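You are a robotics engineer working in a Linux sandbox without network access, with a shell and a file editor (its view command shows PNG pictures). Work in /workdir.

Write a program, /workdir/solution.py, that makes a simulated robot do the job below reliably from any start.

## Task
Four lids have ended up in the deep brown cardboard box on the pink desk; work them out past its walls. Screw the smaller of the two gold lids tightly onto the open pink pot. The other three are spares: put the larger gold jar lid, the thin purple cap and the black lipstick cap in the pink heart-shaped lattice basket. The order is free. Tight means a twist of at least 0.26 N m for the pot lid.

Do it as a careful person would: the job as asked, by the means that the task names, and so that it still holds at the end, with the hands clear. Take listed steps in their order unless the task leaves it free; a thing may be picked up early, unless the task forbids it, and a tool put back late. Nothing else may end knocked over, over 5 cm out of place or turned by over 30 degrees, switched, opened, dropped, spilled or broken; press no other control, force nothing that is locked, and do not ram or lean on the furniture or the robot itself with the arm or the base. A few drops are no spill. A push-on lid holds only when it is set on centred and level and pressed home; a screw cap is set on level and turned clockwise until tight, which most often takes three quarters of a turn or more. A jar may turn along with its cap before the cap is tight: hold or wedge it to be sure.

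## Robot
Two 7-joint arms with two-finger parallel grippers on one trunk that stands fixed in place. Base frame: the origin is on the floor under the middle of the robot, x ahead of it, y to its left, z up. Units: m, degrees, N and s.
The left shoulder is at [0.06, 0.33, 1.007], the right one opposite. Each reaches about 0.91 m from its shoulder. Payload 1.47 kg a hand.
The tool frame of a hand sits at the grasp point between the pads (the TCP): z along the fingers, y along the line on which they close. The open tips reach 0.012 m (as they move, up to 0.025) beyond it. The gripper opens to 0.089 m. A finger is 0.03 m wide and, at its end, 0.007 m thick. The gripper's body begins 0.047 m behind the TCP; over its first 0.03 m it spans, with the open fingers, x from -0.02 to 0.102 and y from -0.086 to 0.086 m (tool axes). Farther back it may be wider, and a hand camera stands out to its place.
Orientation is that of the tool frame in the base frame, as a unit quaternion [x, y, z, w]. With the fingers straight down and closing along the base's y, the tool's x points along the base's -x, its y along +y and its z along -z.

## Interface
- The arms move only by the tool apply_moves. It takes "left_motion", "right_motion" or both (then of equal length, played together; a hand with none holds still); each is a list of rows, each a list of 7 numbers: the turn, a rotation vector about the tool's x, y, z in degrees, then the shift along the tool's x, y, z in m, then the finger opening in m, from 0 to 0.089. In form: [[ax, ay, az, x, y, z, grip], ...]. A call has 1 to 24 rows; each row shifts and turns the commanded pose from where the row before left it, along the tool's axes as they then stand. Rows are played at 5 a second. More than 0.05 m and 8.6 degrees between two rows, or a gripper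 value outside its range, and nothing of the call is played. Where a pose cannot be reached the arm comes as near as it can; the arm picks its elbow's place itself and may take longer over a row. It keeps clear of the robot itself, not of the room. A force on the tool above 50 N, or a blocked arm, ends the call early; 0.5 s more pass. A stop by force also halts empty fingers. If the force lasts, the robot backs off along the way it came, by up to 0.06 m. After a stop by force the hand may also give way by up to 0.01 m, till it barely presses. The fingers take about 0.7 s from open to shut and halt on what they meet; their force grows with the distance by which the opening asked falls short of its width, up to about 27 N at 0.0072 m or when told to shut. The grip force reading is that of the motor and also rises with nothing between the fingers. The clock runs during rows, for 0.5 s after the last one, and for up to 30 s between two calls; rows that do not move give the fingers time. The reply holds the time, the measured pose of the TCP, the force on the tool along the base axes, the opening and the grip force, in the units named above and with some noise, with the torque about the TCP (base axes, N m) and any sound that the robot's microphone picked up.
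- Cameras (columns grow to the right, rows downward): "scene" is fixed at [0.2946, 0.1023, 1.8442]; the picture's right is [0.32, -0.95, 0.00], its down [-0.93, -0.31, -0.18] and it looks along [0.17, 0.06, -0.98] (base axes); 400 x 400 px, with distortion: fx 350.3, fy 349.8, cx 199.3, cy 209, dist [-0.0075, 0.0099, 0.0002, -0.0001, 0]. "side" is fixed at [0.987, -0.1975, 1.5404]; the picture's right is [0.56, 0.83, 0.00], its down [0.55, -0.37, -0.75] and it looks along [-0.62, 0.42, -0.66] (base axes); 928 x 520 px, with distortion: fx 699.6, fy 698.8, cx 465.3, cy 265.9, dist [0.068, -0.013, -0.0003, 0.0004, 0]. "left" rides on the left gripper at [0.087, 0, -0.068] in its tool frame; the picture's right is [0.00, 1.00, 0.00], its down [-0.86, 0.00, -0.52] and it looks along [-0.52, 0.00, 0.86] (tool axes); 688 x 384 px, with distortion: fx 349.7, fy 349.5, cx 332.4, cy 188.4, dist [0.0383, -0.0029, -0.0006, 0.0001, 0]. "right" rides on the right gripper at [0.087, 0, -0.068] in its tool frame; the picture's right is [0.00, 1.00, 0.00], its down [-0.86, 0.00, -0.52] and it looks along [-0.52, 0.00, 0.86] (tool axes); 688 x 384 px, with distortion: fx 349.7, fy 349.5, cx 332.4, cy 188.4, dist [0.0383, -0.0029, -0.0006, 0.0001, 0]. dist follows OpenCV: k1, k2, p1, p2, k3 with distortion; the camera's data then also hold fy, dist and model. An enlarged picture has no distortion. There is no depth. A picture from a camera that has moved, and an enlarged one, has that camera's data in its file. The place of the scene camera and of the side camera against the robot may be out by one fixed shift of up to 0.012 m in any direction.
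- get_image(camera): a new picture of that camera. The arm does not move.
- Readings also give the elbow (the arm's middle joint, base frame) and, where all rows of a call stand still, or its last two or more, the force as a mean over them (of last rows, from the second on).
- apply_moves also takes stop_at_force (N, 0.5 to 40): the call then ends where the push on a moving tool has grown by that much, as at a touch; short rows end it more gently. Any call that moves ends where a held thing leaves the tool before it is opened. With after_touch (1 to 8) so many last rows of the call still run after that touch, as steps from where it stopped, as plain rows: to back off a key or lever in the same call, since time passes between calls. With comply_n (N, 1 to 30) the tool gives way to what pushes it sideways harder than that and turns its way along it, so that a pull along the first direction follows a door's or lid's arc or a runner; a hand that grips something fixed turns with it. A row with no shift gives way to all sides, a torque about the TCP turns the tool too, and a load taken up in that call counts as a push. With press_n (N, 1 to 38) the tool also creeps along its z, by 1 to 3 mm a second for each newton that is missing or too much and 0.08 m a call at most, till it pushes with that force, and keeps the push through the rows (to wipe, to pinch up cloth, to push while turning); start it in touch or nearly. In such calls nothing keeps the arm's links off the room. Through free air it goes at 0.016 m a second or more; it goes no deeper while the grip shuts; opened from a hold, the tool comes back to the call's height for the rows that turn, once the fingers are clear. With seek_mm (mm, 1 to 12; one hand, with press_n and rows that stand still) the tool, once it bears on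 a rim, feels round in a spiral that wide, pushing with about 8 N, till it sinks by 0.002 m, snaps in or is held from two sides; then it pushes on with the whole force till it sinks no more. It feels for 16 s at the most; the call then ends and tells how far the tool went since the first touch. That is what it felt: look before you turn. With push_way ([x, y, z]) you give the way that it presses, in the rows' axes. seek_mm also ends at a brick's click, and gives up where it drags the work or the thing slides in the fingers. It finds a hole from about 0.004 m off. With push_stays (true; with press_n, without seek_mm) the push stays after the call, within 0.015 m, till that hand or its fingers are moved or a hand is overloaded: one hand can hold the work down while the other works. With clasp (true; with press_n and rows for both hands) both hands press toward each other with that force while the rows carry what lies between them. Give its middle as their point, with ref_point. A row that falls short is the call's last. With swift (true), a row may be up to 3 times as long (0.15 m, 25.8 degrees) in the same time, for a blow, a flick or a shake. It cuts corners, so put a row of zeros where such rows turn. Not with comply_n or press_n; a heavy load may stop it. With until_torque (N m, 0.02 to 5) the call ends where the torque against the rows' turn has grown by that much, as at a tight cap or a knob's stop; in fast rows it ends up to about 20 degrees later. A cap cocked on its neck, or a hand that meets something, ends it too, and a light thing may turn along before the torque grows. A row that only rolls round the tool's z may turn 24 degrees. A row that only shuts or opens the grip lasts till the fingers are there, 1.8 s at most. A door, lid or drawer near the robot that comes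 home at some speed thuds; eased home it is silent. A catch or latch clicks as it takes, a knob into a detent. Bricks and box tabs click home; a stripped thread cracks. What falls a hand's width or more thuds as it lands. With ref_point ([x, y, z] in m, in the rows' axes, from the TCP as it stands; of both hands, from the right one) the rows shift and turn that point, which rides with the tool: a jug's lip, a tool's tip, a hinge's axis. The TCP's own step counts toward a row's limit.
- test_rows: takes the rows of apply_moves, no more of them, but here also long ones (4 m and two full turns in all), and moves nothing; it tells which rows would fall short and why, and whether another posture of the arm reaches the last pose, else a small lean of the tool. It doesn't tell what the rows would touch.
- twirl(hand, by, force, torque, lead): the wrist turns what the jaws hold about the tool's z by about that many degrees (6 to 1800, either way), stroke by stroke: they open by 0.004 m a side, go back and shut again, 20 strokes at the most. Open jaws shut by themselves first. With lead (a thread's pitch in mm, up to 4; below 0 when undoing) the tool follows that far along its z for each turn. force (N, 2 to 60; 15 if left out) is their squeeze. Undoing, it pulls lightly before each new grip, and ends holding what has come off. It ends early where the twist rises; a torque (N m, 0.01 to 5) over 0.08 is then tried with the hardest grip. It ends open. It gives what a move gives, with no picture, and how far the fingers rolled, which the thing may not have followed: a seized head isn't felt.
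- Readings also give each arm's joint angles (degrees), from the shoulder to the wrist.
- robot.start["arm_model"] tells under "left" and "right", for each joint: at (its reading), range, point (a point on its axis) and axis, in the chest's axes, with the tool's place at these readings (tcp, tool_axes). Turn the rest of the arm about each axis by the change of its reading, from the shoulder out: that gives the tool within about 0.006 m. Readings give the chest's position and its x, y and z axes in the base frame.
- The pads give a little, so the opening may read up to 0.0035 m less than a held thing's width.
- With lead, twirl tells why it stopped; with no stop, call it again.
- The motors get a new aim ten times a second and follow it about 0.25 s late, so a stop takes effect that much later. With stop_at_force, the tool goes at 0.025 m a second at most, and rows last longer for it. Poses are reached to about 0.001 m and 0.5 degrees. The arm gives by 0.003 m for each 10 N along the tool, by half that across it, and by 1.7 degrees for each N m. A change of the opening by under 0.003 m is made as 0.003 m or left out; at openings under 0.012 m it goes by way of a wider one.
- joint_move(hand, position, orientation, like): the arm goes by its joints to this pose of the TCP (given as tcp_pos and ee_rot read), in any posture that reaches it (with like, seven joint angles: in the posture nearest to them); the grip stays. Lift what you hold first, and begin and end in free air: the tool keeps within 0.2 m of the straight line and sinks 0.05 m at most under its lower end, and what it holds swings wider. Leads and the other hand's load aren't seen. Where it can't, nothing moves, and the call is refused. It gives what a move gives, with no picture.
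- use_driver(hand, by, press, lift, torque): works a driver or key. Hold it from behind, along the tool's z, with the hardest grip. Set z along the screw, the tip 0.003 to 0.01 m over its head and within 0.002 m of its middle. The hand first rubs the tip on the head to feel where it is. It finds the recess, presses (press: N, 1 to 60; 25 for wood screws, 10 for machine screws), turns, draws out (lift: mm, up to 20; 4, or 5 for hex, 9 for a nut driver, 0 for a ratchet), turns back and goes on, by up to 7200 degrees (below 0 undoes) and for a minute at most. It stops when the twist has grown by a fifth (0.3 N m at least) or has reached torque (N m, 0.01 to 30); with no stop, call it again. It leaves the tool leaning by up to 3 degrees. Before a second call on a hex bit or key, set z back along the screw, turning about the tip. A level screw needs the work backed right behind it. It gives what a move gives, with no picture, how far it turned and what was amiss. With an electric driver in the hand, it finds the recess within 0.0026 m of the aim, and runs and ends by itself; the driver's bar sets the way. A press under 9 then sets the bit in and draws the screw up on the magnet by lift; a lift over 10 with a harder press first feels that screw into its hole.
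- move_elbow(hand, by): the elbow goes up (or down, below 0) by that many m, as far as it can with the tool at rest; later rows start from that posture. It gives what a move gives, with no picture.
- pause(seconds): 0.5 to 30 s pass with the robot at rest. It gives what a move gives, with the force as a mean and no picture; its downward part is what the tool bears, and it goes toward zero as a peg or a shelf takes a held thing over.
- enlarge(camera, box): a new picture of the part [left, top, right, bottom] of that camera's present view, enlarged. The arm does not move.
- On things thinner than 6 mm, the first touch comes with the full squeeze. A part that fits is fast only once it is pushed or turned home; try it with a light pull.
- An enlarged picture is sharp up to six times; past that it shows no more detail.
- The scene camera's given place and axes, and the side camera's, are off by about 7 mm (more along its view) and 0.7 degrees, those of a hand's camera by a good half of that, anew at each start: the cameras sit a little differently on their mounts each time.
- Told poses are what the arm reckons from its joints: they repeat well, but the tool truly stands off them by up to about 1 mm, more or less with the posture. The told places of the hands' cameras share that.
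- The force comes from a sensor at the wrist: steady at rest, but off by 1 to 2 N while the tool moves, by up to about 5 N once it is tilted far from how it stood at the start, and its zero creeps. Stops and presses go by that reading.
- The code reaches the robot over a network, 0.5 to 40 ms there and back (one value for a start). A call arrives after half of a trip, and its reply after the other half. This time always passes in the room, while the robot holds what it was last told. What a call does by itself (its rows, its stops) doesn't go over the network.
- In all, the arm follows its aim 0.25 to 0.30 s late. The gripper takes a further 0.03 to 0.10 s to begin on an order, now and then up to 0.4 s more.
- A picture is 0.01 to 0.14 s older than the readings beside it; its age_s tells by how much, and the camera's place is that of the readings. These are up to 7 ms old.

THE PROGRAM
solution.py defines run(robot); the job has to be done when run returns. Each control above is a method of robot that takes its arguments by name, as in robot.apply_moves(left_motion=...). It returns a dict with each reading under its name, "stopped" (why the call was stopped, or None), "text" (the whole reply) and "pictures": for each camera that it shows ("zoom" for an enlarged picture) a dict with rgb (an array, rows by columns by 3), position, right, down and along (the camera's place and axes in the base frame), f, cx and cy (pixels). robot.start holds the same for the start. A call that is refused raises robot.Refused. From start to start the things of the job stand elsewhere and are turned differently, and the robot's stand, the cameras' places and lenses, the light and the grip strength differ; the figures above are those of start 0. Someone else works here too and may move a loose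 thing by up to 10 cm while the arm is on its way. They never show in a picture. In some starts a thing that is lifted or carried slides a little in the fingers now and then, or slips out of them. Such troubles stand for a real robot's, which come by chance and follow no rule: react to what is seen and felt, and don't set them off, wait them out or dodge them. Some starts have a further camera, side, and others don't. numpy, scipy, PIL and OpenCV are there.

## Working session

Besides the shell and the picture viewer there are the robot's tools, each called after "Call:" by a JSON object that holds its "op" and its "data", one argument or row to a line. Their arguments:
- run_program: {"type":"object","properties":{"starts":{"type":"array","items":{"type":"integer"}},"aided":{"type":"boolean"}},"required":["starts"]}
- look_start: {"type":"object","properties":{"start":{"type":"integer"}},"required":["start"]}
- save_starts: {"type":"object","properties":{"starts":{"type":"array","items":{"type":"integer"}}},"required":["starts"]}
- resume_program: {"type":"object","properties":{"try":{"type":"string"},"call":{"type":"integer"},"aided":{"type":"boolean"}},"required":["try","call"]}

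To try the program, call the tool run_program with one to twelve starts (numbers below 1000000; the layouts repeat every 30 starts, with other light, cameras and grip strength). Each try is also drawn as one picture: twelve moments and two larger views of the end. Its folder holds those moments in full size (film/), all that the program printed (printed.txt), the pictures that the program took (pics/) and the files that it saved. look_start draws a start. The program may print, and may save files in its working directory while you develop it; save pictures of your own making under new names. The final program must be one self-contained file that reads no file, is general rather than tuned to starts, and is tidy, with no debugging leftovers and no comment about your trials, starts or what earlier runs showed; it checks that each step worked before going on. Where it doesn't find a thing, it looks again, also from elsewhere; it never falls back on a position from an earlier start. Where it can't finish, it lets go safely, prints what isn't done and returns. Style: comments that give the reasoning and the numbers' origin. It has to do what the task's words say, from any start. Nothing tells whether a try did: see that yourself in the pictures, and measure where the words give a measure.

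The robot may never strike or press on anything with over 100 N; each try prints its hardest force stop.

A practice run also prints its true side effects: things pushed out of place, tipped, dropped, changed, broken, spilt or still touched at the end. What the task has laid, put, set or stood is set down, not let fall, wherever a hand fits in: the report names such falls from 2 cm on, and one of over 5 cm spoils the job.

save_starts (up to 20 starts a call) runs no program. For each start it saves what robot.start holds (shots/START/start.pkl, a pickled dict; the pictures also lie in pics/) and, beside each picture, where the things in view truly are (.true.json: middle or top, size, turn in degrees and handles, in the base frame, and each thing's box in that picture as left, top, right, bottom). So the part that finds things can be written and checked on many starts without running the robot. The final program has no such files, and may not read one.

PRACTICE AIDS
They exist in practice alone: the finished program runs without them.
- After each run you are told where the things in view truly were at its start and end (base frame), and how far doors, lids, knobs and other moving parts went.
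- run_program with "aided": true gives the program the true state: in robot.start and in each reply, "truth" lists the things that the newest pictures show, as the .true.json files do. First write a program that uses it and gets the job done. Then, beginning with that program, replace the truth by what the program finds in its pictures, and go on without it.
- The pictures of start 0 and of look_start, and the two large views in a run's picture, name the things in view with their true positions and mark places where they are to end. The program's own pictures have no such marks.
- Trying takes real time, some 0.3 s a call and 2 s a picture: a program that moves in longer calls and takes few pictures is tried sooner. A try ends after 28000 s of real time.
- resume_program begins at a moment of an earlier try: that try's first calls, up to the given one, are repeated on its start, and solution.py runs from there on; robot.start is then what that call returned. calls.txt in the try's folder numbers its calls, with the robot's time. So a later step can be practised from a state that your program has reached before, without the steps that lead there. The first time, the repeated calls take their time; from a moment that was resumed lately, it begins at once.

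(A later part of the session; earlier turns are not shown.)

Call:
{"op": "run_program", "data": {
  "starts": [3,7,13,10],
  "aided": true
}}

```text
start 3: the program ran to its end; ended at 690 s after 373 calls; force stops 0; side effects: open mailing box was pushed out of place; picture: runs/022_start3/film.png
truly, at the start (base frame, m): rose balm pot middle [0.367, 0.03, 0.797], turned -108.0 degrees; jar lid middle [0.545, 0.07, 0.786], turned -90.0 degrees; lattice basket top [0.613, 0.387, 0.779], turned -90.0 degrees; lipstick cap middle [0.485, 0.02, 0.8], turned -90.0 degrees; marker cap middle [0.475, 0.08, 0.808], turned -90.0 degrees; finger ring middle [0.429, 0.251, 0.798], turned -79.0 degrees; finger ring middle [0.427, 0.282, 0.798], turned -84.0 degrees; finger ring middle [0.427, 0.313, 0.798], turned -93.0 degrees; finger ring middle [0.468, 0.284, 0.798], turned -81.0 degrees; finger ring middle [0.472, 0.257, 0.798], turned -82.0 degrees; finger ring middle [0.427, 0.344, 0.798], turned -94.0 degrees; finger ring middle [0.469, 0.314, 0.798], turned -80.0 degrees; finger ring middle [0.425, 0.371, 0.798], turned -78.0 degrees; finger ring middle [0.464, 0.347, 0.798], turned -79.0 degrees; gold hair clip middle [0.345, 0.232, 0.78], turned -2.0 degrees; ring tray middle [0.446, 0.329, 0.791], turned -87.0 degrees
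truly, at the end (base frame, m): rose balm pot middle [0.367, 0.028, 0.797], turned -108.0 degrees; jar lid middle [0.635, 0.049, 0.786], turned 17.0 degrees; lattice basket top [0.613, 0.387, 0.779], turned -90.0 degrees; lipstick cap middle [0.578, 0.08, 0.79], turned -106.0 degrees; marker cap middle [0.544, 0.106, 0.817], turned -94.0 degrees; finger ring middle [0.427, 0.344, 0.798], turned -94.0 degrees; finger ring middle [0.427, 0.313, 0.798], turned -93.0 degrees; finger ring middle [0.425, 0.371, 0.798], turned -78.0 degrees; finger ring middle [0.427, 0.282, 0.798], turned -84.0 degrees; finger ring middle [0.421, 0.402, 0.798], turned -88.0 degrees; finger ring middle [0.429, 0.251, 0.798], turned -79.0 degrees; finger ring middle [0.464, 0.347, 0.798], turned -79.0 degrees; finger ring middle [0.462, 0.372, 0.798], turned -92.0 degrees; finger ring middle [0.469, 0.314, 0.798], turned -80.0 degrees; finger ring middle [0.468, 0.284, 0.798], turned -81.0 degrees; finger ring middle [0.463, 0.404, 0.798], turned -86.0 degrees
truly, parts that move: card terminal ok key slides from 0 (shut) to 3 (open) mm: -0 at the start, -0 to -0 on the way, -0 at the end; calculator seven key slides from 0 (shut) to 3 (open) mm: -0 at the start, -0 to -0 on the way, -0 at the end; calculator four key slides from 0 (shut) to 3 (open) mm: -0 at the start, -0 to -0 on the way, -0 at the end; calculator clear key slides from 0 (shut) to 3 (open) mm: -0 at the start, -0 to -0 on the way, -0 at the end; calculator one key slides from 0 (shut) to 3 (open) mm: -0 at the start, -0 to -0 on the way, -0 at the end; calculator zero key slides from 0 (shut) to 3 (open) mm: -0 at the start, -0 to -0 on the way, -0 at the end; calculator two key slides from 0 (shut) to 3 (open) mm: -0 at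 the start, -0 to -0 on the way, -0 at the end; calculator five key slides from 0 (shut) to 3 (open) mm: -0 at the start, -0 to -0 on the way, -0 at the end
put the jar lid in the basket: the jar lid slipped out of the fingers
put the jar lid in the basket: the fingertips did not come down on the jar lid
put the jar lid in the basket: the fingertips did not come down on the jar lid
put the jar lid in the basket: the fingertips did not come down on the jar lid
put the jar lid in the basket: the fingertips did not come down on the jar lid
put the jar lid in the basket: the fingertips did not come down on the jar lid
NOT DONE: put the jar lid in the basket
put the lipstick cap in the basket: the lipstick cap slipped out of the fingers
put the lipstick cap in the basket: the lipstick cap slipped out of the fingers
put the lipstick cap in the basket: the hand has no room at the lipstick cap
put the lipstick cap in the basket: the hand has no room at the lipstick cap
put the lipstick cap in the basket: the hand has no room at the lipstick cap
put the lipstick cap in the basket: the hand has no room at the lipstick cap
NOT DONE: put the lipstick cap in the basket
put the purple cap in the basket: the purple cap slipped out of the fingers
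put the purple cap in the basket: the hand has no room at the purple cap
put the purple cap in the basket: the hand has no room at the purple cap
put the purple cap in the basket: the hand has no room at the purple cap
put the purple cap in the basket: the hand has no room at the purple cap
put the purple cap in the basket: the hand has no room at the purple cap
NOT DONE: put the purple cap in the basket
screw the lid onto the pot: the pot lid slipped out of the fingers

start 7: the program ran to its end; ended at 757 s after 417 calls; force stops 0; side effects: none; picture: runs/022_start7/film.png
truly, at the start (base frame, m): rose balm pot middle [0.41, 0.152, 0.797], turned -96.0 degrees; jar lid middle [0.595, 0.07, 0.786], turned -90.0 degrees; lattice basket top [0.663, 0.387, 0.779], turned -90.0 degrees; lipstick cap middle [0.535, 0.02, 0.8], turned -90.0 degrees; marker cap middle [0.525, 0.08, 0.808], turned -90.0 degrees; open mailing box middle [0.57, 0.02, 0.82], turned -90.0 degrees; pot lid middle [0.6, -0.04, 0.786], turned -90.0 degrees; gold hair clip middle [0.395, 0.232, 0.78], turned -2.0 degrees; finger ring middle [0.479, 0.251, 0.798], turned -79.0 degrees; finger ring middle [0.477, 0.282, 0.798], turned -84.0 degrees; finger ring middle [0.477, 0.313, 0.798], turned -93.0 degrees; finger ring middle [0.477, 0.344, 0.798], turned -94.0 degrees
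truly, at the end (base frame, m): rose balm pot middle [0.399, 0.155, 0.797], turned -100.0 degrees; jar lid middle [0.547, 0.077, 0.786], turned 97.0 degrees; lattice basket top [0.663, 0.387, 0.779], turned -90.0 degrees; lipstick cap middle [0.576, 0.296, 0.786], turned 1.0 degrees; marker cap middle [0.661, 0.415, 0.808], turned 1.0 degrees; pot lid middle [0.405, 0.161, 0.826], turned -26.0 degrees; finger ring middle [0.477, 0.344, 0.798], turned -94.0 degrees; finger ring middle [0.477, 0.313, 0.798], turned -93.0 degrees; finger ring middle [0.475, 0.371, 0.798], turned -78.0 degrees; finger ring middle [0.477, 0.282, 0.798], turned -84.0 degrees; finger ring middle [0.471, 0.402, 0.798], turned -88.0 degrees; finger ring middle [0.479, 0.251, 0.798], turned -79.0 degrees; gold hair clip middle [0.395, 0.232, 0.78], turned -2.0 degrees; finger ring middle [0.514, 0.347, 0.798], turned -79.0 degrees; finger ring middle [0.512, 0.372, 0.798], turned -92.0 degrees; finger ring middle [0.519, 0.314, 0.798], turned -80.0 degrees
truly, parts that move: card terminal ok key slides from 0 (shut) to 3 (open) mm: -0 at the start, -0 to -0 on the way, -0 at the end; calculator seven key slides from 0 (shut) to 3 (open) mm: -0 at the start, -0 to -0 on the way, -0 at the end; calculator clear key slides from 0 (shut) to 3 (open) mm: -0 at the start, -0 to -0 on the way, -0 at the end; calculator one key slides from 0 (shut) to 3 (open) mm: -0 at the start, -0 to -0 on the way, -0 at the end; calculator four key slides from 0 (shut) to 3 (open) mm: -0 at the start, -0 to -0 on the way, -0 at the end; calculator zero key slides from 0 (shut) to 3 (open) mm: -0 at the start, -0 to -0 on the way, -0 at the end; calculator two key slides from 0 (shut) to 3 (open) mm: -0 at the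 start, -0 to -0 on the way, -0 at the end; calculator five key slides from 0 (shut) to 3 (open) mm: -0 at the start, -0 to -0 on the way, -0 at the end
put the jar lid in the basket: the jar lid slipped out of the fingers
put the jar lid in the basket: the fingertips did not come down on the jar lid
put the jar lid in the basket: the fingertips did not come down on the jar lid
put the jar lid in the basket: the fingertips did not come down on the jar lid
put the jar lid in the basket: the fingertips did not come down on the jar lid
put the jar lid in the basket: the fingertips did not come down on the jar lid
NOT DONE: put the jar lid in the basket
put the lipstick cap in the basket: the lipstick cap slipped out of the fingers
put the lipstick cap in the basket: the fingertips did not come down on the lipstick cap
put the lipstick cap in the basket: the fingertips did not come down on the lipstick cap
put the lipstick cap in the basket: the fingertips did not come down on the lipstick cap
put the lipstick cap in the basket: the hand has no room at the lipstick cap
put the lipstick cap in the basket: the hand has no room at the lipstick cap
NOT DONE: put the lipstick cap in the basket
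put the purple cap in the basket: the purple cap slipped out of the fingers
screw the lid onto the pot: the pot lid slipped out of the fingers

start 13: the program ran to its end; ended at 842 s after 529 calls; force stops 0; side effects: open mailing box was pushed out of place; open mailing box was dropped, not set down; picture: runs/022_start13/film.png
truly, at the start (base frame, m): rose balm pot middle [0.42, 0.105, 0.797], turned -72.0 degrees; jar lid middle [0.595, 0.02, 0.786], turned -90.0 degrees; lattice basket top [0.663, 0.337, 0.779], turned -90.0 degrees; lipstick cap middle [0.535, -0.03, 0.8], turned -90.0 degrees; marker cap middle [0.525, 0.03, 0.808], turned -90.0 degrees; finger ring middle [0.477, 0.263, 0.798], turned -93.0 degrees; finger ring middle [0.477, 0.232, 0.798], turned -84.0 degrees; finger ring middle [0.477, 0.294, 0.798], turned -94.0 degrees; finger ring middle [0.479, 0.201, 0.798], turned -79.0 degrees; finger ring middle [0.475, 0.321, 0.798], turned -78.0 degrees; gold hair clip middle [0.395, 0.182, 0.78], turned -2.0 degrees; finger ring middle [0.471, 0.352, 0.798], turned -88.0 degrees; finger ring middle [0.518, 0.234, 0.798], turned -81.0 degrees; finger ring middle [0.519, 0.264, 0.798], turned -80.0 degrees; finger ring middle [0.514, 0.297, 0.798], turned -79.0 degrees; ring tray middle [0.496, 0.279, 0.791], turned -87.0 degrees
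truly, at the end (base frame, m): rose balm pot middle [0.42, 0.105, 0.797], turned -72.0 degrees; jar lid middle [0.662, 0.356, 0.786], turned 5.0 degrees; lattice basket top [0.663, 0.337, 0.779], turned -90.0 degrees; lipstick cap middle [0.584, 0.388, 0.796], turned 7.0 degrees; marker cap middle [0.836, -0.007, 0.015], turned -113.0 degrees; finger ring middle [0.468, 0.362, 0.798], turned -85.0 degrees; finger ring middle [0.474, 0.332, 0.798], turned -76.0 degrees; finger ring middle [0.477, 0.305, 0.798], turned -91.0 degrees; finger ring middle [0.479, 0.274, 0.798], turned -90.0 degrees; finger ring middle [0.481, 0.243, 0.798], turned -81.0 degrees; finger ring middle [0.51, 0.334, 0.798], turned -89.0 degrees; finger ring middle [0.513, 0.31, 0.798], turned -76.0 degrees; finger ring middle [0.51, 0.367, 0.798], turned -84.0 degrees; finger ring middle [0.484, 0.213, 0.798], turned -76.0 degrees; finger ring middle [0.52, 0.277, 0.798], turned -77.0 degrees; ring tray middle [0.497, 0.291, 0.791], turned -84.0 degrees
truly, parts that move: card terminal ok key slides from 0 (shut) to 3 (open) mm: -0 at the start, -0 to -0 on the way, -0 at the end; calculator seven key slides from 0 (shut) to 3 (open) mm: -0 at the start, -0 to -0 on the way, -0 at the end; calculator clear key slides from 0 (shut) to 3 (open) mm: -0 at the start, -0 to -0 on the way, -0 at the end; calculator one key slides from 0 (shut) to 3 (open) mm: -0 at the start, -0 to -0 on the way, -0 at the end; calculator four key slides from 0 (shut) to 3 (open) mm: -0 at the start, -0 to -0 on the way, -0 at the end; calculator zero key slides from 0 (shut) to 3 (open) mm: -0 at the start, -0 to -0 on the way, -0 at the end; calculator two key slides from 0 (shut) to 3 (open) mm: -0 at the start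, -0 to -0 on the way, -0 at the end; calculator five key slides from 0 (shut) to 3 (open) mm: -0 at the start, -0 to -0 on the way, -0 at the end
put the jar lid in the basket: the jar lid slipped out of the fingers
put the lipstick cap in the basket: the lipstick cap slipped out of the fingers
put the lipstick cap in the basket: the lipstick cap slipped out of the fingers
put the lipstick cap in the basket: the hand has no room at the lipstick cap
put the lipstick cap in the basket: the hand has no room at the lipstick cap
put the lipstick cap in the basket: the fingertips did not come down on the lipstick cap
put the lipstick cap in the basket: the hand has no room at the lipstick cap
NOT DONE: put the lipstick cap in the basket
put the purple cap in the basket: the purple cap slipped out of the fingers
put the purple cap in the basket: the hand has no room at the purple cap
put the purple cap in the basket: the hand has no room at the purple cap
put the purple cap in the basket: the purple cap is not to be seen on the desk
NOT DONE: put the purple cap in the basket
screw the lid onto the pot: the pot lid is not to be seen on the desk
NOT DONE: screw the lid onto the pot

start 10: the program ran to its end; ended at 625 s after 378 calls; force stops 0; side effects: red lipstick/cap on the floor; picture: runs/022_start10/film.png
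truly, at the start (base frame, m): rose balm pot middle [0.552, -0.189, 0.797], turned 122.0 degrees; jar lid middle [0.745, -0.13, 0.786], turned -90.0 degrees; lattice basket top [0.813, 0.187, 0.779], turned -90.0 degrees; lipstick cap middle [0.685, -0.18, 0.8], turned -90.0 degrees; marker cap middle [0.675, -0.12, 0.808], turned -90.0 degrees; gold hair clip middle [0.545, 0.032, 0.78], turned -2.0 degrees
truly, at the end (base frame, m): rose balm pot middle [0.555, -0.19, 0.797], turned 119.0 degrees; jar lid middle [0.565, -0.049, 0.782], turned -98.0 degrees; lattice basket top [0.813, 0.186, 0.779], turned -90.0 degrees; lipstick cap middle [0.269, 0.169, 0.014], turned 59.0 degrees; marker cap middle [0.834, 0.188, 0.808], turned -164.0 degrees
truly, parts that move: calculator clear key slides from 0 (shut) to 3 (open) mm: -0 at the start, -0 to -0 on the way, -0 at the end; calculator one key slides from 0 (shut) to 3 (open) mm: -0 at the start, -0 to -0 on the way, -0 at the end; calculator four key slides from 0 (shut) to 3 (open) mm: -0 at the start, -0 to -0 on the way, -0 at the end; calculator seven key slides from 0 (shut) to 3 (open) mm: -0 at the start, -0 to -0 on the way, -0 at the end; calculator zero key slides from 0 (shut) to 3 (open) mm: -0 at the start, -0 to -0 on the way, -0 at the end; calculator two key slides from 0 (shut) to 3 (open) mm: -0 at the start, -0 to -0 on the way, -0 at the end; calculator five key slides from 0 (shut) to 3 (open) mm: -0 at the start, -0 to -0 on the way, -0 at the end; pink desk upper left drawer slides from 0 (shut) to 220 (open) mm: 0 at the start, 0 to 0 on the way, 0 at the end
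put the jar lid in the basket: the hand has no room at the basket
put the jar lid in the basket: the hand has no room at the basket
put the jar lid in the basket: the hand has no room at the basket
NOT DONE: put the jar lid in the basket
put the lipstick cap in the basket: the lipstick cap slipped out of the fingers
put the lipstick cap in the basket: the lipstick cap is not to be seen on the desk
NOT DONE: put the lipstick cap in the basket
```

```bash
cd /workdir; cat dev/src/30_plan.py
```

```text
# ---------------------------------------------------------------------------- planning
# The hand comes down and goes up vertically and all obstacles stand on the desk, so a plan only
# needs checking at its lowest pose. Each merit counts in metres of room round the hand.

AMPLE = 0.012       # more room than this is no better: the pictures place things to about 2 mm
PAD_HALF = 0.016    # half a finger's width
FLOOR_GAP = 0.003   # left under the shut fingertips
LID_TILT = 32.0     # at this slant the jar lid is 7 mm narrower than the basket, and hangs down to its floor
SLACK = 0.05        # the furthest that a thing is slid in one go
SLIDE_SHARE = 0.72  # a lid under the fingertips goes this much of their way
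POT_TILT = 28.0     # lets the holding hand reach the pot from the side and still stay above the desk
LIFT = 0.03         # from here up, the fingers on the pot lid can turn beside the box's wall
TWIST_RANGE = 40.0  # a snug lid is tight within about 20 degrees


@dataclass
class Plan:
    pos: np.ndarray
    rot: np.ndarray
    room: float = AMPLE
    way: object = None  # how the step goes on from there
    width: float = 0.0  # of what comes between the pads


def best_choice(merit, *ranges):
    """The values within their ranges that have the most merit: the best of a crowd breed the next crowd."""
    low, high = np.array(ranges, float).T
    random = np.random.default_rng(0)
    choices = random.uniform(low, high, (1500, len(low)))
    for spread in (0.15, 0.1, 0.07, 0.05, 0.03, 0.02, 0.01):
        best = choices[np.argsort(-merit(*choices.T))[:20]]
        young = np.repeat(best, 10, axis=0) + random.normal(0, spread, (200, len(low))) * (high - low)
        choices = np.vstack([best, np.clip(young, low, high)])
    return choices[merit(*choices.T).argmax()]


def room(pos, rot, shape, obstacles):
    """For each tool pose, the smallest gap between the shape's points and the obstacles."""
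    points = pos[..., None, :] + shape @ np.swapaxes(rot, -1, -2)
    gaps = np.full(points.shape[:-1], AMPLE)
    for obstacle in obstacles:
        low = points[..., 2] < obstacle.top + AMPLE
        gaps[low] = np.minimum(gaps[low], obstacle.gap(points[low]))
    return gaps.min(-1)


def worth(gap, needed=0.003):
    """Room that is needed counts five times."""
    return gap - 4 * np.maximum(needed - gap, 0)


def opening_for(width):
    """Little play round a lid, which lies near walls; more round a cap, which a brush would topple."""
    return min(width + (0.024 if width < 0.03 else 0.013), FULL_OPENING)


def release_opening(width):
    return min(width + 0.007, FULL_OPENING)


def pad_point(rot, opening, across, beside=0.0):
    """From the TCP to a point on the fingertips' end."""
    return rotate(rot, linkage(opening)[1] * Z + np.multiply.outer(across, X) + np.multiply.outer(beside, Y))


def low_side(rot, axis):
    """-1 to 1: which way along this tool axis is downhill, if it slopes by 5 degrees or more."""
    return np.clip(-rot[..., 2, axis] / np.sin(np.radians(5)), -1, 1)


def in_line(cap, yaw, by_ends):
    """Of the two yaws at which the fingers shut across a lying cap, or on its ends, the one that `yaw` picks."""
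    return bearing(cap.axes[:, 2]) + 180 * np.round(yaw / 180) + 90 * by_ends


def grasp_pose(thing, width, yaw, lean, aside):
    """The fingers shut level. On a cap they may be set `aside`, to keep off a wall."""
    if thing.lying:
        yaw = in_line(thing, yaw, width == thing.length)
    rot, middle = hand_rotation(yaw, lean), thing.centre + np.multiply.outer(aside, np.ones(3)) * heading(yaw)
    if not thing.low:  # by its top 15 mm, which keeps the hand high at the basket
        return middle + (thing.length / 2 - 0.008) * Z - rot @ ((linkage(width)[1] - 0.007) * Z), rot
    # The pads' lowest corners go almost to the floor, and 3 mm past the line on which they meet the thing.
    pos = middle - pad_point(rot, width, (PAD_HALF - 0.0035) * low_side(rot, 0))
    pos[..., 2] = 2 * thing.centre[2] - thing.top + FLOOR_GAP - pad_point(rot, width, PAD_HALF * low_side(rot, 0))[..., 2]
    return pos, rot


def cover(cap, width, pos, rot):
    """How far the pads reach over a lying cap's axis, or over the upper half of its ends."""
    if width == cap.length:
        spots = cap.centre + cap.radius / 2 * Z
    else:
        spots = cap.centre + np.outer([-0.3, -0.15, 0, 0.15, 0.3], cap.length * cap.axes[:, 2])
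    x, _, z = np.moveaxis((spots - pos[:, None]) @ rot, -1, 0)
    return np.minimum(PAD_HALF - np.abs(x), linkage(width)[1] - z).max(-1)


def sliding_cost(thing, way, obstacles):
    """What speaks against sliding a thing: the distance, and what it would brush or run into."""
    gap = np.min([room(thing.centre + share * way, thing.axes, thing.surface(), obstacles) for share in (0.4, 0.7, 1)], axis=0)
    return 0.02 * np.linalg.norm(way, axis=1) + np.maximum(0.008 - gap, 0) + 5 * np.maximum(-0.002 - gap, 0)


def plan_grasp(arm, thing, obstacles, leans, slack=0.0):
    """`leans` holds the least, the best and the most lean with which the thing can be put down again.
    With `slack` the plan's way tells where to slide it first; a lying cap only slides along its axis."""
    def shift(x, y):
        return np.multiply.outer(x, thing.axes[:, 2]) if thing.lying else np.stack([x, y, 0 * x], -1)

    def gap(width, pos, rot):
        return room(pos, rot, hand_shape(opening_for(width)), obstacles)

    def merit(width, x, y, yaw, lean, aside):
        pos, rot = grasp_pose(thing, width, yaw, lean, aside)
        way = shift(x, y)
        cost = 0.0003 * np.abs(lean - leans[1]) + (0.05 if thing.lying else 0.5) * np.abs(aside) + arm.strain(pos + way, rot)
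        if thing.lying:  # across it the hand stays narrower, and goes deeper into the basket
            cost += 10 * np.maximum(0.004 - cover(thing, width, pos, rot), 0) + 0.05 * width
        if slack:
            cost += sliding_cost(thing, way, obstacles)
        return worth(gap(width, pos + way, rot)) - cost

    furthest = 0.0 if thing.flat else 0.03 if thing.lying else 0.01
    ranges = (-slack, slack), (-slack, slack), (-90, 270), leans[::2], (-furthest, furthest)
    choices = [(width, best_choice(functools.partial(merit, width), *ranges))
               for width in [thing.width] + [thing.length] * bool(thing.lying)]
    width, (x, y, *angles) = max(choices, key=lambda choice: merit(choice[0], *choice[1][:, None])[0])
    pos, rot = grasp_pose(thing, width, *angles)
    return Plan(pos + shift(x, y), rot, gap(width, pos + shift(x, y), rot), shift(x, y), width)


def plan_slide(arm, thing, obstacles, leans):
    """How to set the shut fingertips on a thing so that they stay on it, and clear of the rest, all the way."""
    way = plan_grasp(arm, thing, obstacles, leans, SLACK).way / SLIDE_SHARE

    def contact(x, y):
        return np.multiply.outer(x, thing.axes[:, 2]) if thing.lying else np.stack([x, y, 0 * x], -1)

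    def pose(x, y, yaw, lean, roll):
        # A lid bears their lowest corner. On a cap they lie crosswise, which leaves it some way to roll.
        rot = hand_rotation(in_line(thing, yaw, True) if thing.lying else yaw, lean, roll)
        across = 0.4 * y if thing.lying else PAD_HALF * low_side(rot, 0)
        return at_height(thing.centre, thing.top) + contact(x, y) - pad_point(rot, 0.0, across, 0.007 * low_side(rot, 1)), rot

    def gap(pos, rot):
        return np.min([room(pos + share * way, rot, hand_shape(0.0), obstacles) for share in (0, 0.5, 1)], axis=0)

    def merit(x, y, yaw, lean, roll):
        pos, rot = pose(x, y, yaw, lean, roll)
        off_middle = np.maximum(*(np.linalg.norm(contact(x, y) + slip, axis=1) for slip in (0, (1 - SLIDE_SHARE) * way)))
        off_edge = np.maximum(off_middle - max(thing.radius - 0.01, thing.length / 2 - 0.003), 0)
        return (worth(gap(pos, rot)) - 0.0002 * (np.abs(lean) + np.abs(roll)) - 0.1 * off_middle - off_edge
                - 0.05 * np.abs(y) * thing.lying - arm.strain(pos, rot) - arm.strain(pos + way, rot))

    tilts = ((-15, 15), (-30, 30)) if thing.lying else ((0, 35), (0, 0))
    pos, rot = pose(*best_choice(merit, (-0.025, 0.025), (-0.025, 0.025), (-90, 270), *tilts))
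    return Plan(pos, rot, gap(pos, rot), way)


def plan_setting_down(arm, place, obstacles):
    """How to set the held thing down at a place on the desk, leaning as it was taken."""
    hold = arm.hold

    def pose(yaw):
        rot = turn(Z, yaw) @ hold.origin[1]
        pos = place - rot @ hold.offset
        pos[..., 2] = place[2] - (hold.shape() @ hold.origin[1][2]).min()
        return pos, rot

    def gap(pos, rot):
        return room(pos, rot, hand_shape(release_opening(hold.width)), obstacles)

    pos, rot = pose(*best_choice(lambda yaw: gap(*pose(yaw)) - arm.strain(*pose(yaw)) - 1e-6 * np.abs(yaw), (-180, 180)))
    return Plan(pos, rot, gap(pos, rot))


def plan_stowing(arm, basket, others):
    """How to set the held thing down in the basket: as low as the hand fits in, and a cap upright."""
    hold = arm.hold
    # The camera stays on the robot's side, where it has been looking for anything in the way.
    square = bearing(basket.axes[:, 0])
    square -= 180 * np.round((square - bearing(basket.centre - arm.shoulder)) / 180)
    hand = hand_shape(release_opening(hold.width))

    def pose(x, y, height, yaw, lean, roll):
        rot = hand_rotation(square + yaw, lean, roll)
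        pos = basket.centre + np.stack([x, y, 0 * x], -1) @ turn(Z, square).T - rot @ hold.offset
        pos[..., 2] = basket.centre[2] + basket.FLOOR + np.maximum(height, 0) - (rot[..., 2, :] @ hold.shape().T).min(-1)
        return pos, rot

    def gap(pos, rot):
        return room(pos, rot, np.vstack([hand, hold.shape()]), [basket] + others)

    def merit(x, y, height, yaw, lean, roll):
        pos, rot = pose(x, y, height, yaw, lean, roll)
        if hold.thing.flat:  # toward one end, which leaves the floor at the other for the caps
            fault = 0.3 * np.abs(y - 0.015)
        else:
            upright = np.abs(rot[:, 2] @ hold.axes[:, 2])
            fault = 0.0 if abs(hold.axes[2, 2]) < 0.7 else 0.0001 * np.degrees(np.arccos(np.minimum(upright, 1)))
        return worth(np.minimum(gap(pos, rot), 0.003), 0.001) - 0.1 * np.maximum(height, 0) - fault - arm.strain(pos, rot)

    pos, rot = pose(*best_choice(merit, (-0.03, 0.03), (-0.06, 0.06), (-0.03, 0.04), (-15, 15), (-20, 15), (-12, 12)))
    return Plan(pos, rot, gap(pos, rot))


def plan_stroke(arm, lid, pos, obstacles):
    """The longest clockwise turn of the upright hand at `pos` that its last joint allows and that takes no
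    knuckle near the box. Gives the plan for its start and its length in degrees."""
    step = 10
    rots = hand_rotation(bearing(pos - arm.shoulder) - 180 - np.arange(-145, 146, step))
    gaps = room(pos, rots, hand_shape(opening_for(lid.width)), obstacles) - arm.stretch(pos, rots)
    runs, _ = ndimage.label(gaps >= min(0.005, gaps.max() - 0.001))
    free = np.flatnonzero(runs == np.bincount(runs)[1:].argmax() + 1)
    return Plan(pos, rots[free[0]], gaps[free[0]], step * (len(free) - 1))


def plan_tightening(turner, holder, pot, pos, obstacles):
    """The turner lifts the pot by its lid and leans away; the holder takes its body from the side, camera up.
    Gives the turner's plan on the standing pot; its way holds the plans of both hands in the air."""
    foot = pot.centre - pot.length / 2 * Z
    above_foot = pos[2] - foot[2]
    side = np.sign(holder.shoulder[1] - turner.shoulder[1])
    open_hand, shut_hand = hand_shape(opening_for(pot.width)), hand_shape(pot.width)

    def poses(toward, camera, back):
        tip_over = turn(heading(toward - 90), POT_TILT)
        axis, out = tip_over @ Z, rotate(tip_over, heading(toward))
        base = foot + 0.025 * Z - np.multiply.outer(back, X)  # low, so that a slip does no harm
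        # The holder's pads reach from 4 mm under the foot to 9 mm under the lid, and 7 mm past the pot's axis.
        return ((base + above_foot * axis, tip_over @ hand_rotation(toward + camera)),
                (base + 0.012 * axis + 0.010 * out, np.stack([axis, np.cross(axis, out), -out], -1)))

    def gap(toward, camera, back, spin):
        (turn_pos, turn_rot), holding = poses(toward, camera, back)
        return np.min([room(pos, hand_rotation(toward + camera + spin), open_hand, obstacles),
                       room(pos + LIFT * Z, hand_rotation(toward + camera + spin / 2), shut_hand, obstacles),
                       room(turn_pos, turn_rot, shut_hand, obstacles),
                       room(turn_pos, turn_rot @ turn(Z, TWIST_RANGE), shut_hand, obstacles),
                       room(*holding, open_hand, obstacles)], axis=0)

    def merit(toward, camera, back, spin):
        turning, (hold_pos, hold_rot) = poses(toward, camera, back)
        # Pointing straight away from its shoulder keeps the holder's elbow up, if its wrist stays clear of the shoulder.
        cramp = np.maximum(0.33 - apart(hold_pos - holder.wrist_back * hold_rot[..., 2], holder.shoulder), 0)
        least = gap(toward, camera, back, spin)
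        return (least - 5 * np.maximum(0.005 - least, 0) - 0.4 * back - 2 * cramp**2 - 0.00002 * np.abs(spin)
                - 0.0001 * np.abs(wrap(toward - bearing(holder.shoulder - foot)))
                - turner.strain(pos + LIFT * Z, hand_rotation(toward + camera + spin))
                - turner.strain(*turning) - holder.strain(hold_pos, hold_rot))

    # All through the twist the turner's camera points away from the holder's to within 55 degrees.
    choice = best_choice(merit, sorted((85 * side, 135 * side)), (TWIST_RANGE - 55, 55), (0, 0.025), (-70, 70))
    toward, camera, _, spin = choice
    return Plan(pos, hand_rotation(toward + camera + spin), gap(*choice), [Plan(*pose) for pose in poses(*choice[:3])])
```

```bash
cd /workdir; cat dev/src/60_job.py
```

```text
# ---------------------------------------------------------------------------- the job

TRIES = 6
ENOUGH_ROOM = 0.006
RAISED = 0.025      # a thing may lie this high on top of another
GRIP_HEIGHT = 0.0145  # of the TCP over the pot lid's middle: the pads cover its side and stay off the pot
POT_WEIGHT = 0.8    # N: half of what the pot weighs, and four times the reading's noise at rest
SNUG = 0.15         # N m: five times the torque reading's noise
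TIGHT = 0.26
TWIST_AIM = 0.38    # N m: well over what is asked, since the reading is off by a few hundredths


class Job:
    def __init__(self, robot):
        self.desk = Desk(robot)
        self.turned = 0.0  # degrees by which the lid has been screwed on

    def go(self, arm, pos, rot, then=None):
        box, height = self.desk.box, self.desk.clear_height
        if arm.hold and box.inset(arm.pos) > 0:  # just over the walls: a load that slips has less far to fall
            height = box.top + 0.02 + np.linalg.norm(arm.hold.shape(), axis=1).max()
        if not arm.travel(pos, rot, height, [] if then is None else [(then, rot)]):
            arm.failed.append((pos if then is None else then, rot))
            raise Setback(f"the {arm.name} arm cannot take up the planned pose")

    def hover(self, arm, thing, planner):
        """Stop above the planned pose for a last look; plan anew as long as something turns out to have moved."""
        desk, confirmed = self.desk, False
        for _ in range(4):
            plan, before = planner(), (thing.centre, thing.axes)
            if plan.room < -0.002:
                raise Setback(f"the hand has no room at the {thing.name}")
            # Taller things stand further from the box.
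            height = desk.clear_height if desk.box.inset(thing.centre) < -0.13 else max(desk.level + 0.14, plan.pos[2] + 0.06)
            self.go(arm, arm.above(plan.pos, plan.rot, height), plan.rot, then=plan.pos)
            if desk.see(arm.look(), thing, thing.centre, 0.12) and np.linalg.norm(thing.centre - before[0]) < 0.006:
                plan.pos = plan.pos + at_height(thing.centre - before[0], 0)
                return plan
            if confirmed:  # it shows from above, but a wall or a finger hides it from here
                thing.centre, thing.axes = before
                return plan
            desk.locate(arm, thing)
            confirmed = np.linalg.norm(thing.centre - before[0]) < 0.004
        raise Setback(f"the {thing.name} is not where it was seen")

    def feel_down(self, arm, pos, rot, depth):
        """Lower the hand gently to `depth` under a pose. Gives the height over the pose at which it touched."""
        touched = arm.glide(pos + 0.012 * Z, rot, stop_at_force=TOUCH)
        if touched or arm.glide(pos - depth * Z, rot, step=0.002, stop_at_force=TOUCH):
            return arm.pos[2] - pos[2]
        return None

    def slide(self, arm, thing, leans):
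        """Draw a thing away from the walls with the shut fingertips on its top."""
        desk = self.desk
        plan = self.hover(arm, thing, lambda: plan_slide(arm, thing, desk.round(thing), leans))
        arm.set_grip(0.0)
        height = self.feel_down(arm, plan.pos, plan.rot, 0.006)
        # An early touch may be a wall, which must not be dragged, unless the hand had room to spare.
        if height is None or height > (RAISED if plan.room > ENOUGH_ROOM else 0.006):
            arm.failed.append((plan.pos, plan.rot))
            raise Setback(f"the fingertips did not come down on the {thing.name}")
        if thing.flat:
            desk.felt(thing, height)
        press = {"press_n": 6, "push_way": (-plan.rot[2]).tolist()}
        arm.play(arm.still(3), **press)
        arm.glide(arm.pos + plan.way, step=0.005, **press)
        thing.centre = thing.centre + SLIDE_SHARE * plan.way
        self.withdraw(arm)

    def withdraw(self, arm):
        if arm.pos[2] < self.desk.level + 0.13:
            arm.glide(at_height(arm.pos, self.desk.level + 0.14))
        if arm.hold is None and arm.grip < FULL_OPENING:
            arm.set_grip(FULL_OPENING)

    def pick(self, arm, thing, leans):
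        desk = self.desk

        def planner(slack=0.0):
            return plan_grasp(arm, thing, desk.round(thing), leans, slack)

        for _ in range(3):
            gap = planner().room
            if gap > ENOUGH_ROOM or not thing.low or planner(SLACK).room < gap + 0.002:
                break
            self.slide(arm, thing, leans)
            desk.locate(arm, thing)
        plan = self.hover(arm, thing, planner)
        arm.set_grip(opening_for(plan.width))
        try:
            if thing.low:
                # Touching the floor shows that both fingers are beside the thing. They grow as they shut.
                rise = FLOOR_GAP + (linkage(plan.width)[1] - linkage(arm.grip)[1]) * -plan.rot[2, 2]
                height = self.feel_down(arm, plan.pos - rise * Z, plan.rot, 0.006)
                if height is None or height > RAISED:
                    raise Setback(f"the fingers did not get down beside the {thing.name}")
                desk.felt(thing, height)
                arm.glide(plan.pos + height * Z, plan.rot)
            elif self.feel_down(arm, plan.pos, plan.rot, 0) is not None:
                raise Setback(f"the fingers did not get down beside the {thing.name}")
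            self.take(arm, thing, plan.width)
        except Setback:
            arm.failed.append((plan.pos, plan.rot))
            thing.axes = None
            raise
        self.withdraw(arm)

    def take(self, arm, thing, width):
        arm.set_grip(0.0)
        axes, thing.axes = thing.axes, None
        if not arm.grips(width):
            arm.set_grip(opening_for(width))
            raise Setback(f"the fingers missed the {thing.name}")
        offset = (thing.centre - arm.pos) @ arm.rot * [1, 0, 1]  # the pads centre it between them
        arm.hold = Hold(thing, offset, arm.rot.T @ axes, width, (arm.pos, arm.rot))

    def let_go(self, arm):
        hold = arm.hold
        arm.set_grip(release_opening(hold.width))
        self.desk.settle(hold.thing, arm.rot @ hold.axes)
        self.withdraw(arm)

    def bring_closer(self, arm, thing):
        """Set a thing down on the desk where the other arm can reach it."""
        desk = self.desk
        self.pick(arm, thing, (0, 0, 35) if thing.flat else (-30, 0, 35))
        plan = plan_setting_down(arm, desk.bare_place(), desk.known())
        arm.hold.origin = (plan.pos, plan.rot)
        self.put_back(arm)

    def stow(self, thing):
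        """Done once a picture shows the thing in the basket."""
        desk, basket = self.desk, self.desk.basket
        if basket.axes is None:
            desk.locate(desk.basket_arm, basket)
        arm = desk.basket_arm
        desk.locate(arm if thing.centre is None or arm.reaches(thing.centre) else desk.nearest(thing.centre), thing)
        if basket.inset(thing.centre) > 0:
            return
        if not arm.reaches(thing.centre) and desk.other(arm).reaches(thing.centre):
            self.bring_closer(desk.other(arm), thing)
            desk.locate(arm, thing)
        # To reach a far basket the hand leans back, so it takes a cap with that much lean to set it down upright.
        back = np.degrees(arm.stretch(basket.centre + 0.08 * Z, FINGERS_DOWN) / arm.wrist_back)
        self.pick(arm, thing, np.array([-2, 0, 8]) + LID_TILT if thing.flat else (-30, -back, 35))
        # It may stop a little early, having slid down in the fingers; much earlier, something is in the way.
        for allowed in (0.018, 0.018, 0.04):
            plan = self.hover(arm, basket, lambda: plan_stowing(arm, basket, desk.known(basket)))
            arm.glide(at_height(plan.pos, desk.level + 0.21), plan.rot)
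            self.feel_down(arm, plan.pos, plan.rot, 0.015)
            if arm.pos[2] < plan.pos[2] + allowed:
                break
            arm.failed.append((plan.pos, plan.rot))
        else:
            raise Setback(f"the {thing.name} did not go down into the basket")
        self.let_go(arm)
        # Let go between the walls, it can only be in the basket, even if the lattice hides it.
        if desk.revisit(arm, thing) and basket.inset(thing.centre) < 0:
            raise Setback(f"the {thing.name} is not in the basket")

    def seat_lid(self, arm):
        """Set the held lid over the neck. It has 2 mm of play there; further off, one side of it stops on the
        rim, and the wrist's torque tells which side and so which way it has to go."""
        desk, pot, lid = self.desk, self.desk.pot, self.desk.pot_lid
        plan = self.hover(arm, pot, lambda: plan_stroke(arm, lid, at_height(pot.centre, pot.top + GRIP_HEIGHT), desk.known(pot)))
        pos = at_height(pot.centre, pot.top - SEAT_DEPTH + lid.length / 2) - plan.rot @ arm.hold.offset
        arm.glide(pos + 0.022 * Z, plan.rot)
        free_force, free_torque = arm.read("wrist_force"), arm.read("wrist_torque")
        for _ in range(8):
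            if not arm.glide(pos - 0.006 * Z, plan.rot, step=0.003, stop_at_force=TOUCH):
                raise Setback("the lid did not meet the pot")
            arm.play(arm.still(4), press_n=4)
            low = arm.pos
            contact = np.cross(arm.read("wrist_force") - free_force, arm.read("wrist_torque") - free_torque)
            if low[2] > pos[2] + SEAT_DEPTH / 2:
                # A lid that has slid down in the fingers stops early too, but it lifts the pot with it.
                arm.glide(low + 0.007 * Z, plan.rot)
                if arm.read("wrist_force")[2] > free_force[2] - POT_WEIGHT:
                    pos = pos + 0.002 * heading(bearing(contact))
                    arm.glide(at_height(pos, arm.pos[2]), plan.rot)
                    continue
                arm.glide(low, plan.rot)
            arm.set_grip(release_opening(lid.width))
            lid.centre, lid.axes = at_height(lid.centre, pot.top), np.eye(3)
            pot.centre, desk.lid_on_pot, self.turned = at_height(lid.centre, pot.centre[2]), True, 0.0
            return
        raise Setback("the lid did not drop over the neck")

    def grip_lid(self, arm, plan):
        """Take hold of the lid on the standing pot."""
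        lid = self.desk.pot_lid
        arm.set_grip(opening_for(lid.width))
        if self.feel_down(arm, plan.pos, plan.rot, 0) is not None:
            raise Setback("the fingers did not get down beside the pot lid")
        self.take(arm, lid, lid.width)

    def run_down(self, arm):
        """One long stroke on the desk. Pressed down with 8 N the pot stays put against the thread's drag of
        0.04 N m; the stroke ends before the lid is snug, at about 240 degrees."""
        desk, pot, lid = self.desk, self.desk.pot, self.desk.pot_lid

        def planner():
            return plan_stroke(arm, lid, at_height(lid.centre, pot.top + GRIP_HEIGHT), desk.known(pot, lid))

        plan = planner() if arm.grip < FULL_OPENING else self.hover(arm, lid, planner)
        self.grip_lid(arm, plan)
        start = arm.read("joint angles")[6]
        arm.play(arm.still(2) + [[0, 0, 10, 0, 0, 0, 0]] * min(max(plan.way // 10, 2), 20) + arm.still(1), press_n=8, until_torque=SNUG)
        self.turned += max(abs(arm.read("joint angles")[6] - start), 1)
        self.let_go(arm)

    def tighten(self):
        """The desk cannot hold the pot against the last twist, so the other hand does."""
        desk, pot, lid = self.desk, self.desk.pot, self.desk.pot_lid
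        # The holder's elbow goes low and wide, so by choice it is the arm on the side without the basket.
        turner = desk.basket_arm
        if not turner.reaches(pot.centre + 0.12 * Z):
            turner = desk.other(turner)
        holder = desk.other(turner)
        holder.park()
        plan = self.hover(turner, lid, lambda: plan_tightening(turner, holder, pot, at_height(lid.centre, pot.top + GRIP_HEIGHT), desk.known(pot, lid)))
        lifted, holding = plan.way
        out = -holding.rot[:, 2]
        free = turner.read("wrist_force")[2]
        self.grip_lid(turner, plan)
        holder.set_grip(opening_for(pot.width))
        self.go(holder, holding.pos + 0.15 * out, holding.rot, then=holding.pos + 0.12 * out)
        holder.raise_elbow()
        turner.glide(plan.pos + 0.012 * Z, plan.rot)
        if turner.read("wrist_force")[2] > free - POT_WEIGHT:
            self.turned = 0.0
            raise Setback("the thread has not taken")
        turner.glide(plan.pos + LIFT * Z, plan.rot)
        turner.glide(lifted.pos, lifted.rot)
        try:
            holder.glide(holding.pos + 0.04 * out, holding.rot)
            if holder.glide(holding.pos, holding.rot, stop_at_force=TOUCH + 1):
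                raise Setback("the holding hand did not get round the pot")
            holder.set_grip(0.0)
            if not holder.grips(pot.width):
                raise Setback("the holding hand missed the pot")
            twist = self.twist(turner, lifted)
        finally:
            holder.set_grip(opening_for(pot.width))
            holder.glide(holding.pos + 0.12 * out, holding.rot)
        self.put_back(turner)
        holder.park()
        if twist < TIGHT + 0.04:
            raise Setback(f"the twist only reached {twist:.2f} N m")

    def regrip(self, arm, start):
        """Open, go back to the start of the stroke and shut. Gives the wrist's torque with open fingers."""
        hold = arm.hold
        arm.set_grip(release_opening(hold.width))
        arm.glide(start.pos, start.rot)
        rest = arm.read("wrist_torque")
        arm.set_grip(0.0)
        arm.hold = hold
        arm.check_hold()
        return rest

    def twist(self, arm, start):
        """Turn the lid stroke by stroke until it is snug, then in small steps. Gives the twist reached."""
        rest, twist = self.regrip(arm, start), 0.0
        for _ in range(10):
            if twist < SNUG:
                arm.play([[0, 0, 4, 0, 0, 0, 0]] * int(TWIST_RANGE / 4), until_torque=SNUG)
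            while spin_between(start.rot, arm.rot) < TWIST_RANGE - 2 and twist < TWIST_AIM:
                arm.play([[0, 0, 3, 0, 0, 0, 0]] + arm.still(2))
                twist = (rest - arm.read("wrist_torque")) @ start.rot[:, 2]
            self.turned += spin_between(start.rot, arm.rot)
            rest = self.regrip(arm, start)
            if twist > TWIST_AIM:
                break
        return twist

    def close_pot(self):
        desk = self.desk
        arm = desk.other(desk.basket_arm)
        desk.locate(arm, desk.pot_lid)
        if not arm.reaches(desk.pot_lid.centre):
            arm = desk.nearest(desk.pot_lid.centre)
        if not desk.lid_on_pot:
            self.pick(arm, desk.pot_lid, (0, 0, 0))
            if desk.pot.axes is None:
                desk.locate(arm, desk.pot)
            self.seat_lid(arm)
        if not self.turned:
            self.run_down(arm)
        self.tighten()

    def put_back(self, arm):
        pos, rot = arm.hold.origin
        if apart(arm.pos, pos) < 0.06:
            arm.glide(at_height(pos, max(arm.pos[2], pos[2] + LIFT)), rot)
        else:
            self.go(arm, at_height(pos, self.desk.level + 0.14), rot)
        self.feel_down(arm, pos, rot, 0.01)
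        self.let_go(arm)

    def make_safe(self):
        """Set down what is held, if possible where it was taken from, and lift the hands."""
        troubles = (Setback, self.desk.robot.Refused)
        for arm in self.desk.arms:
            with contextlib.suppress(*troubles):
                if arm.hold:
                    self.put_back(arm)
            with contextlib.suppress(*troubles):
                if arm.hold:
                    arm.glide(at_height(arm.pos, self.desk.level), stop_at_force=TOUCH)
                    self.let_go(arm)
            with contextlib.suppress(*troubles):
                self.withdraw(arm)

    def attempt(self, what, step):
        for _ in range(TRIES):
            try:
                step()
                return True
            except Exception as trouble:  # whatever it was, the hands are made safe and the rest of the job goes on
                print(f"{what}: {trouble}")
                self.make_safe()
                if isinstance(trouble, Impasse):
                    break
        print(f"NOT DONE: {what}")
        return False


def run(robot):
    job = Job(robot)
    desk = job.desk
    if job.attempt("survey the desk", desk.survey):
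        for thing in (desk.jar_lid, *desk.caps):
            job.attempt(f"put the {thing.name} in the basket", functools.partial(job.stow, thing))
        job.attempt("screw the lid onto the pot", job.close_pot)
    for arm in desk.arms:
        job.attempt(f"move the {arm.name} hand clear", arm.park)
```

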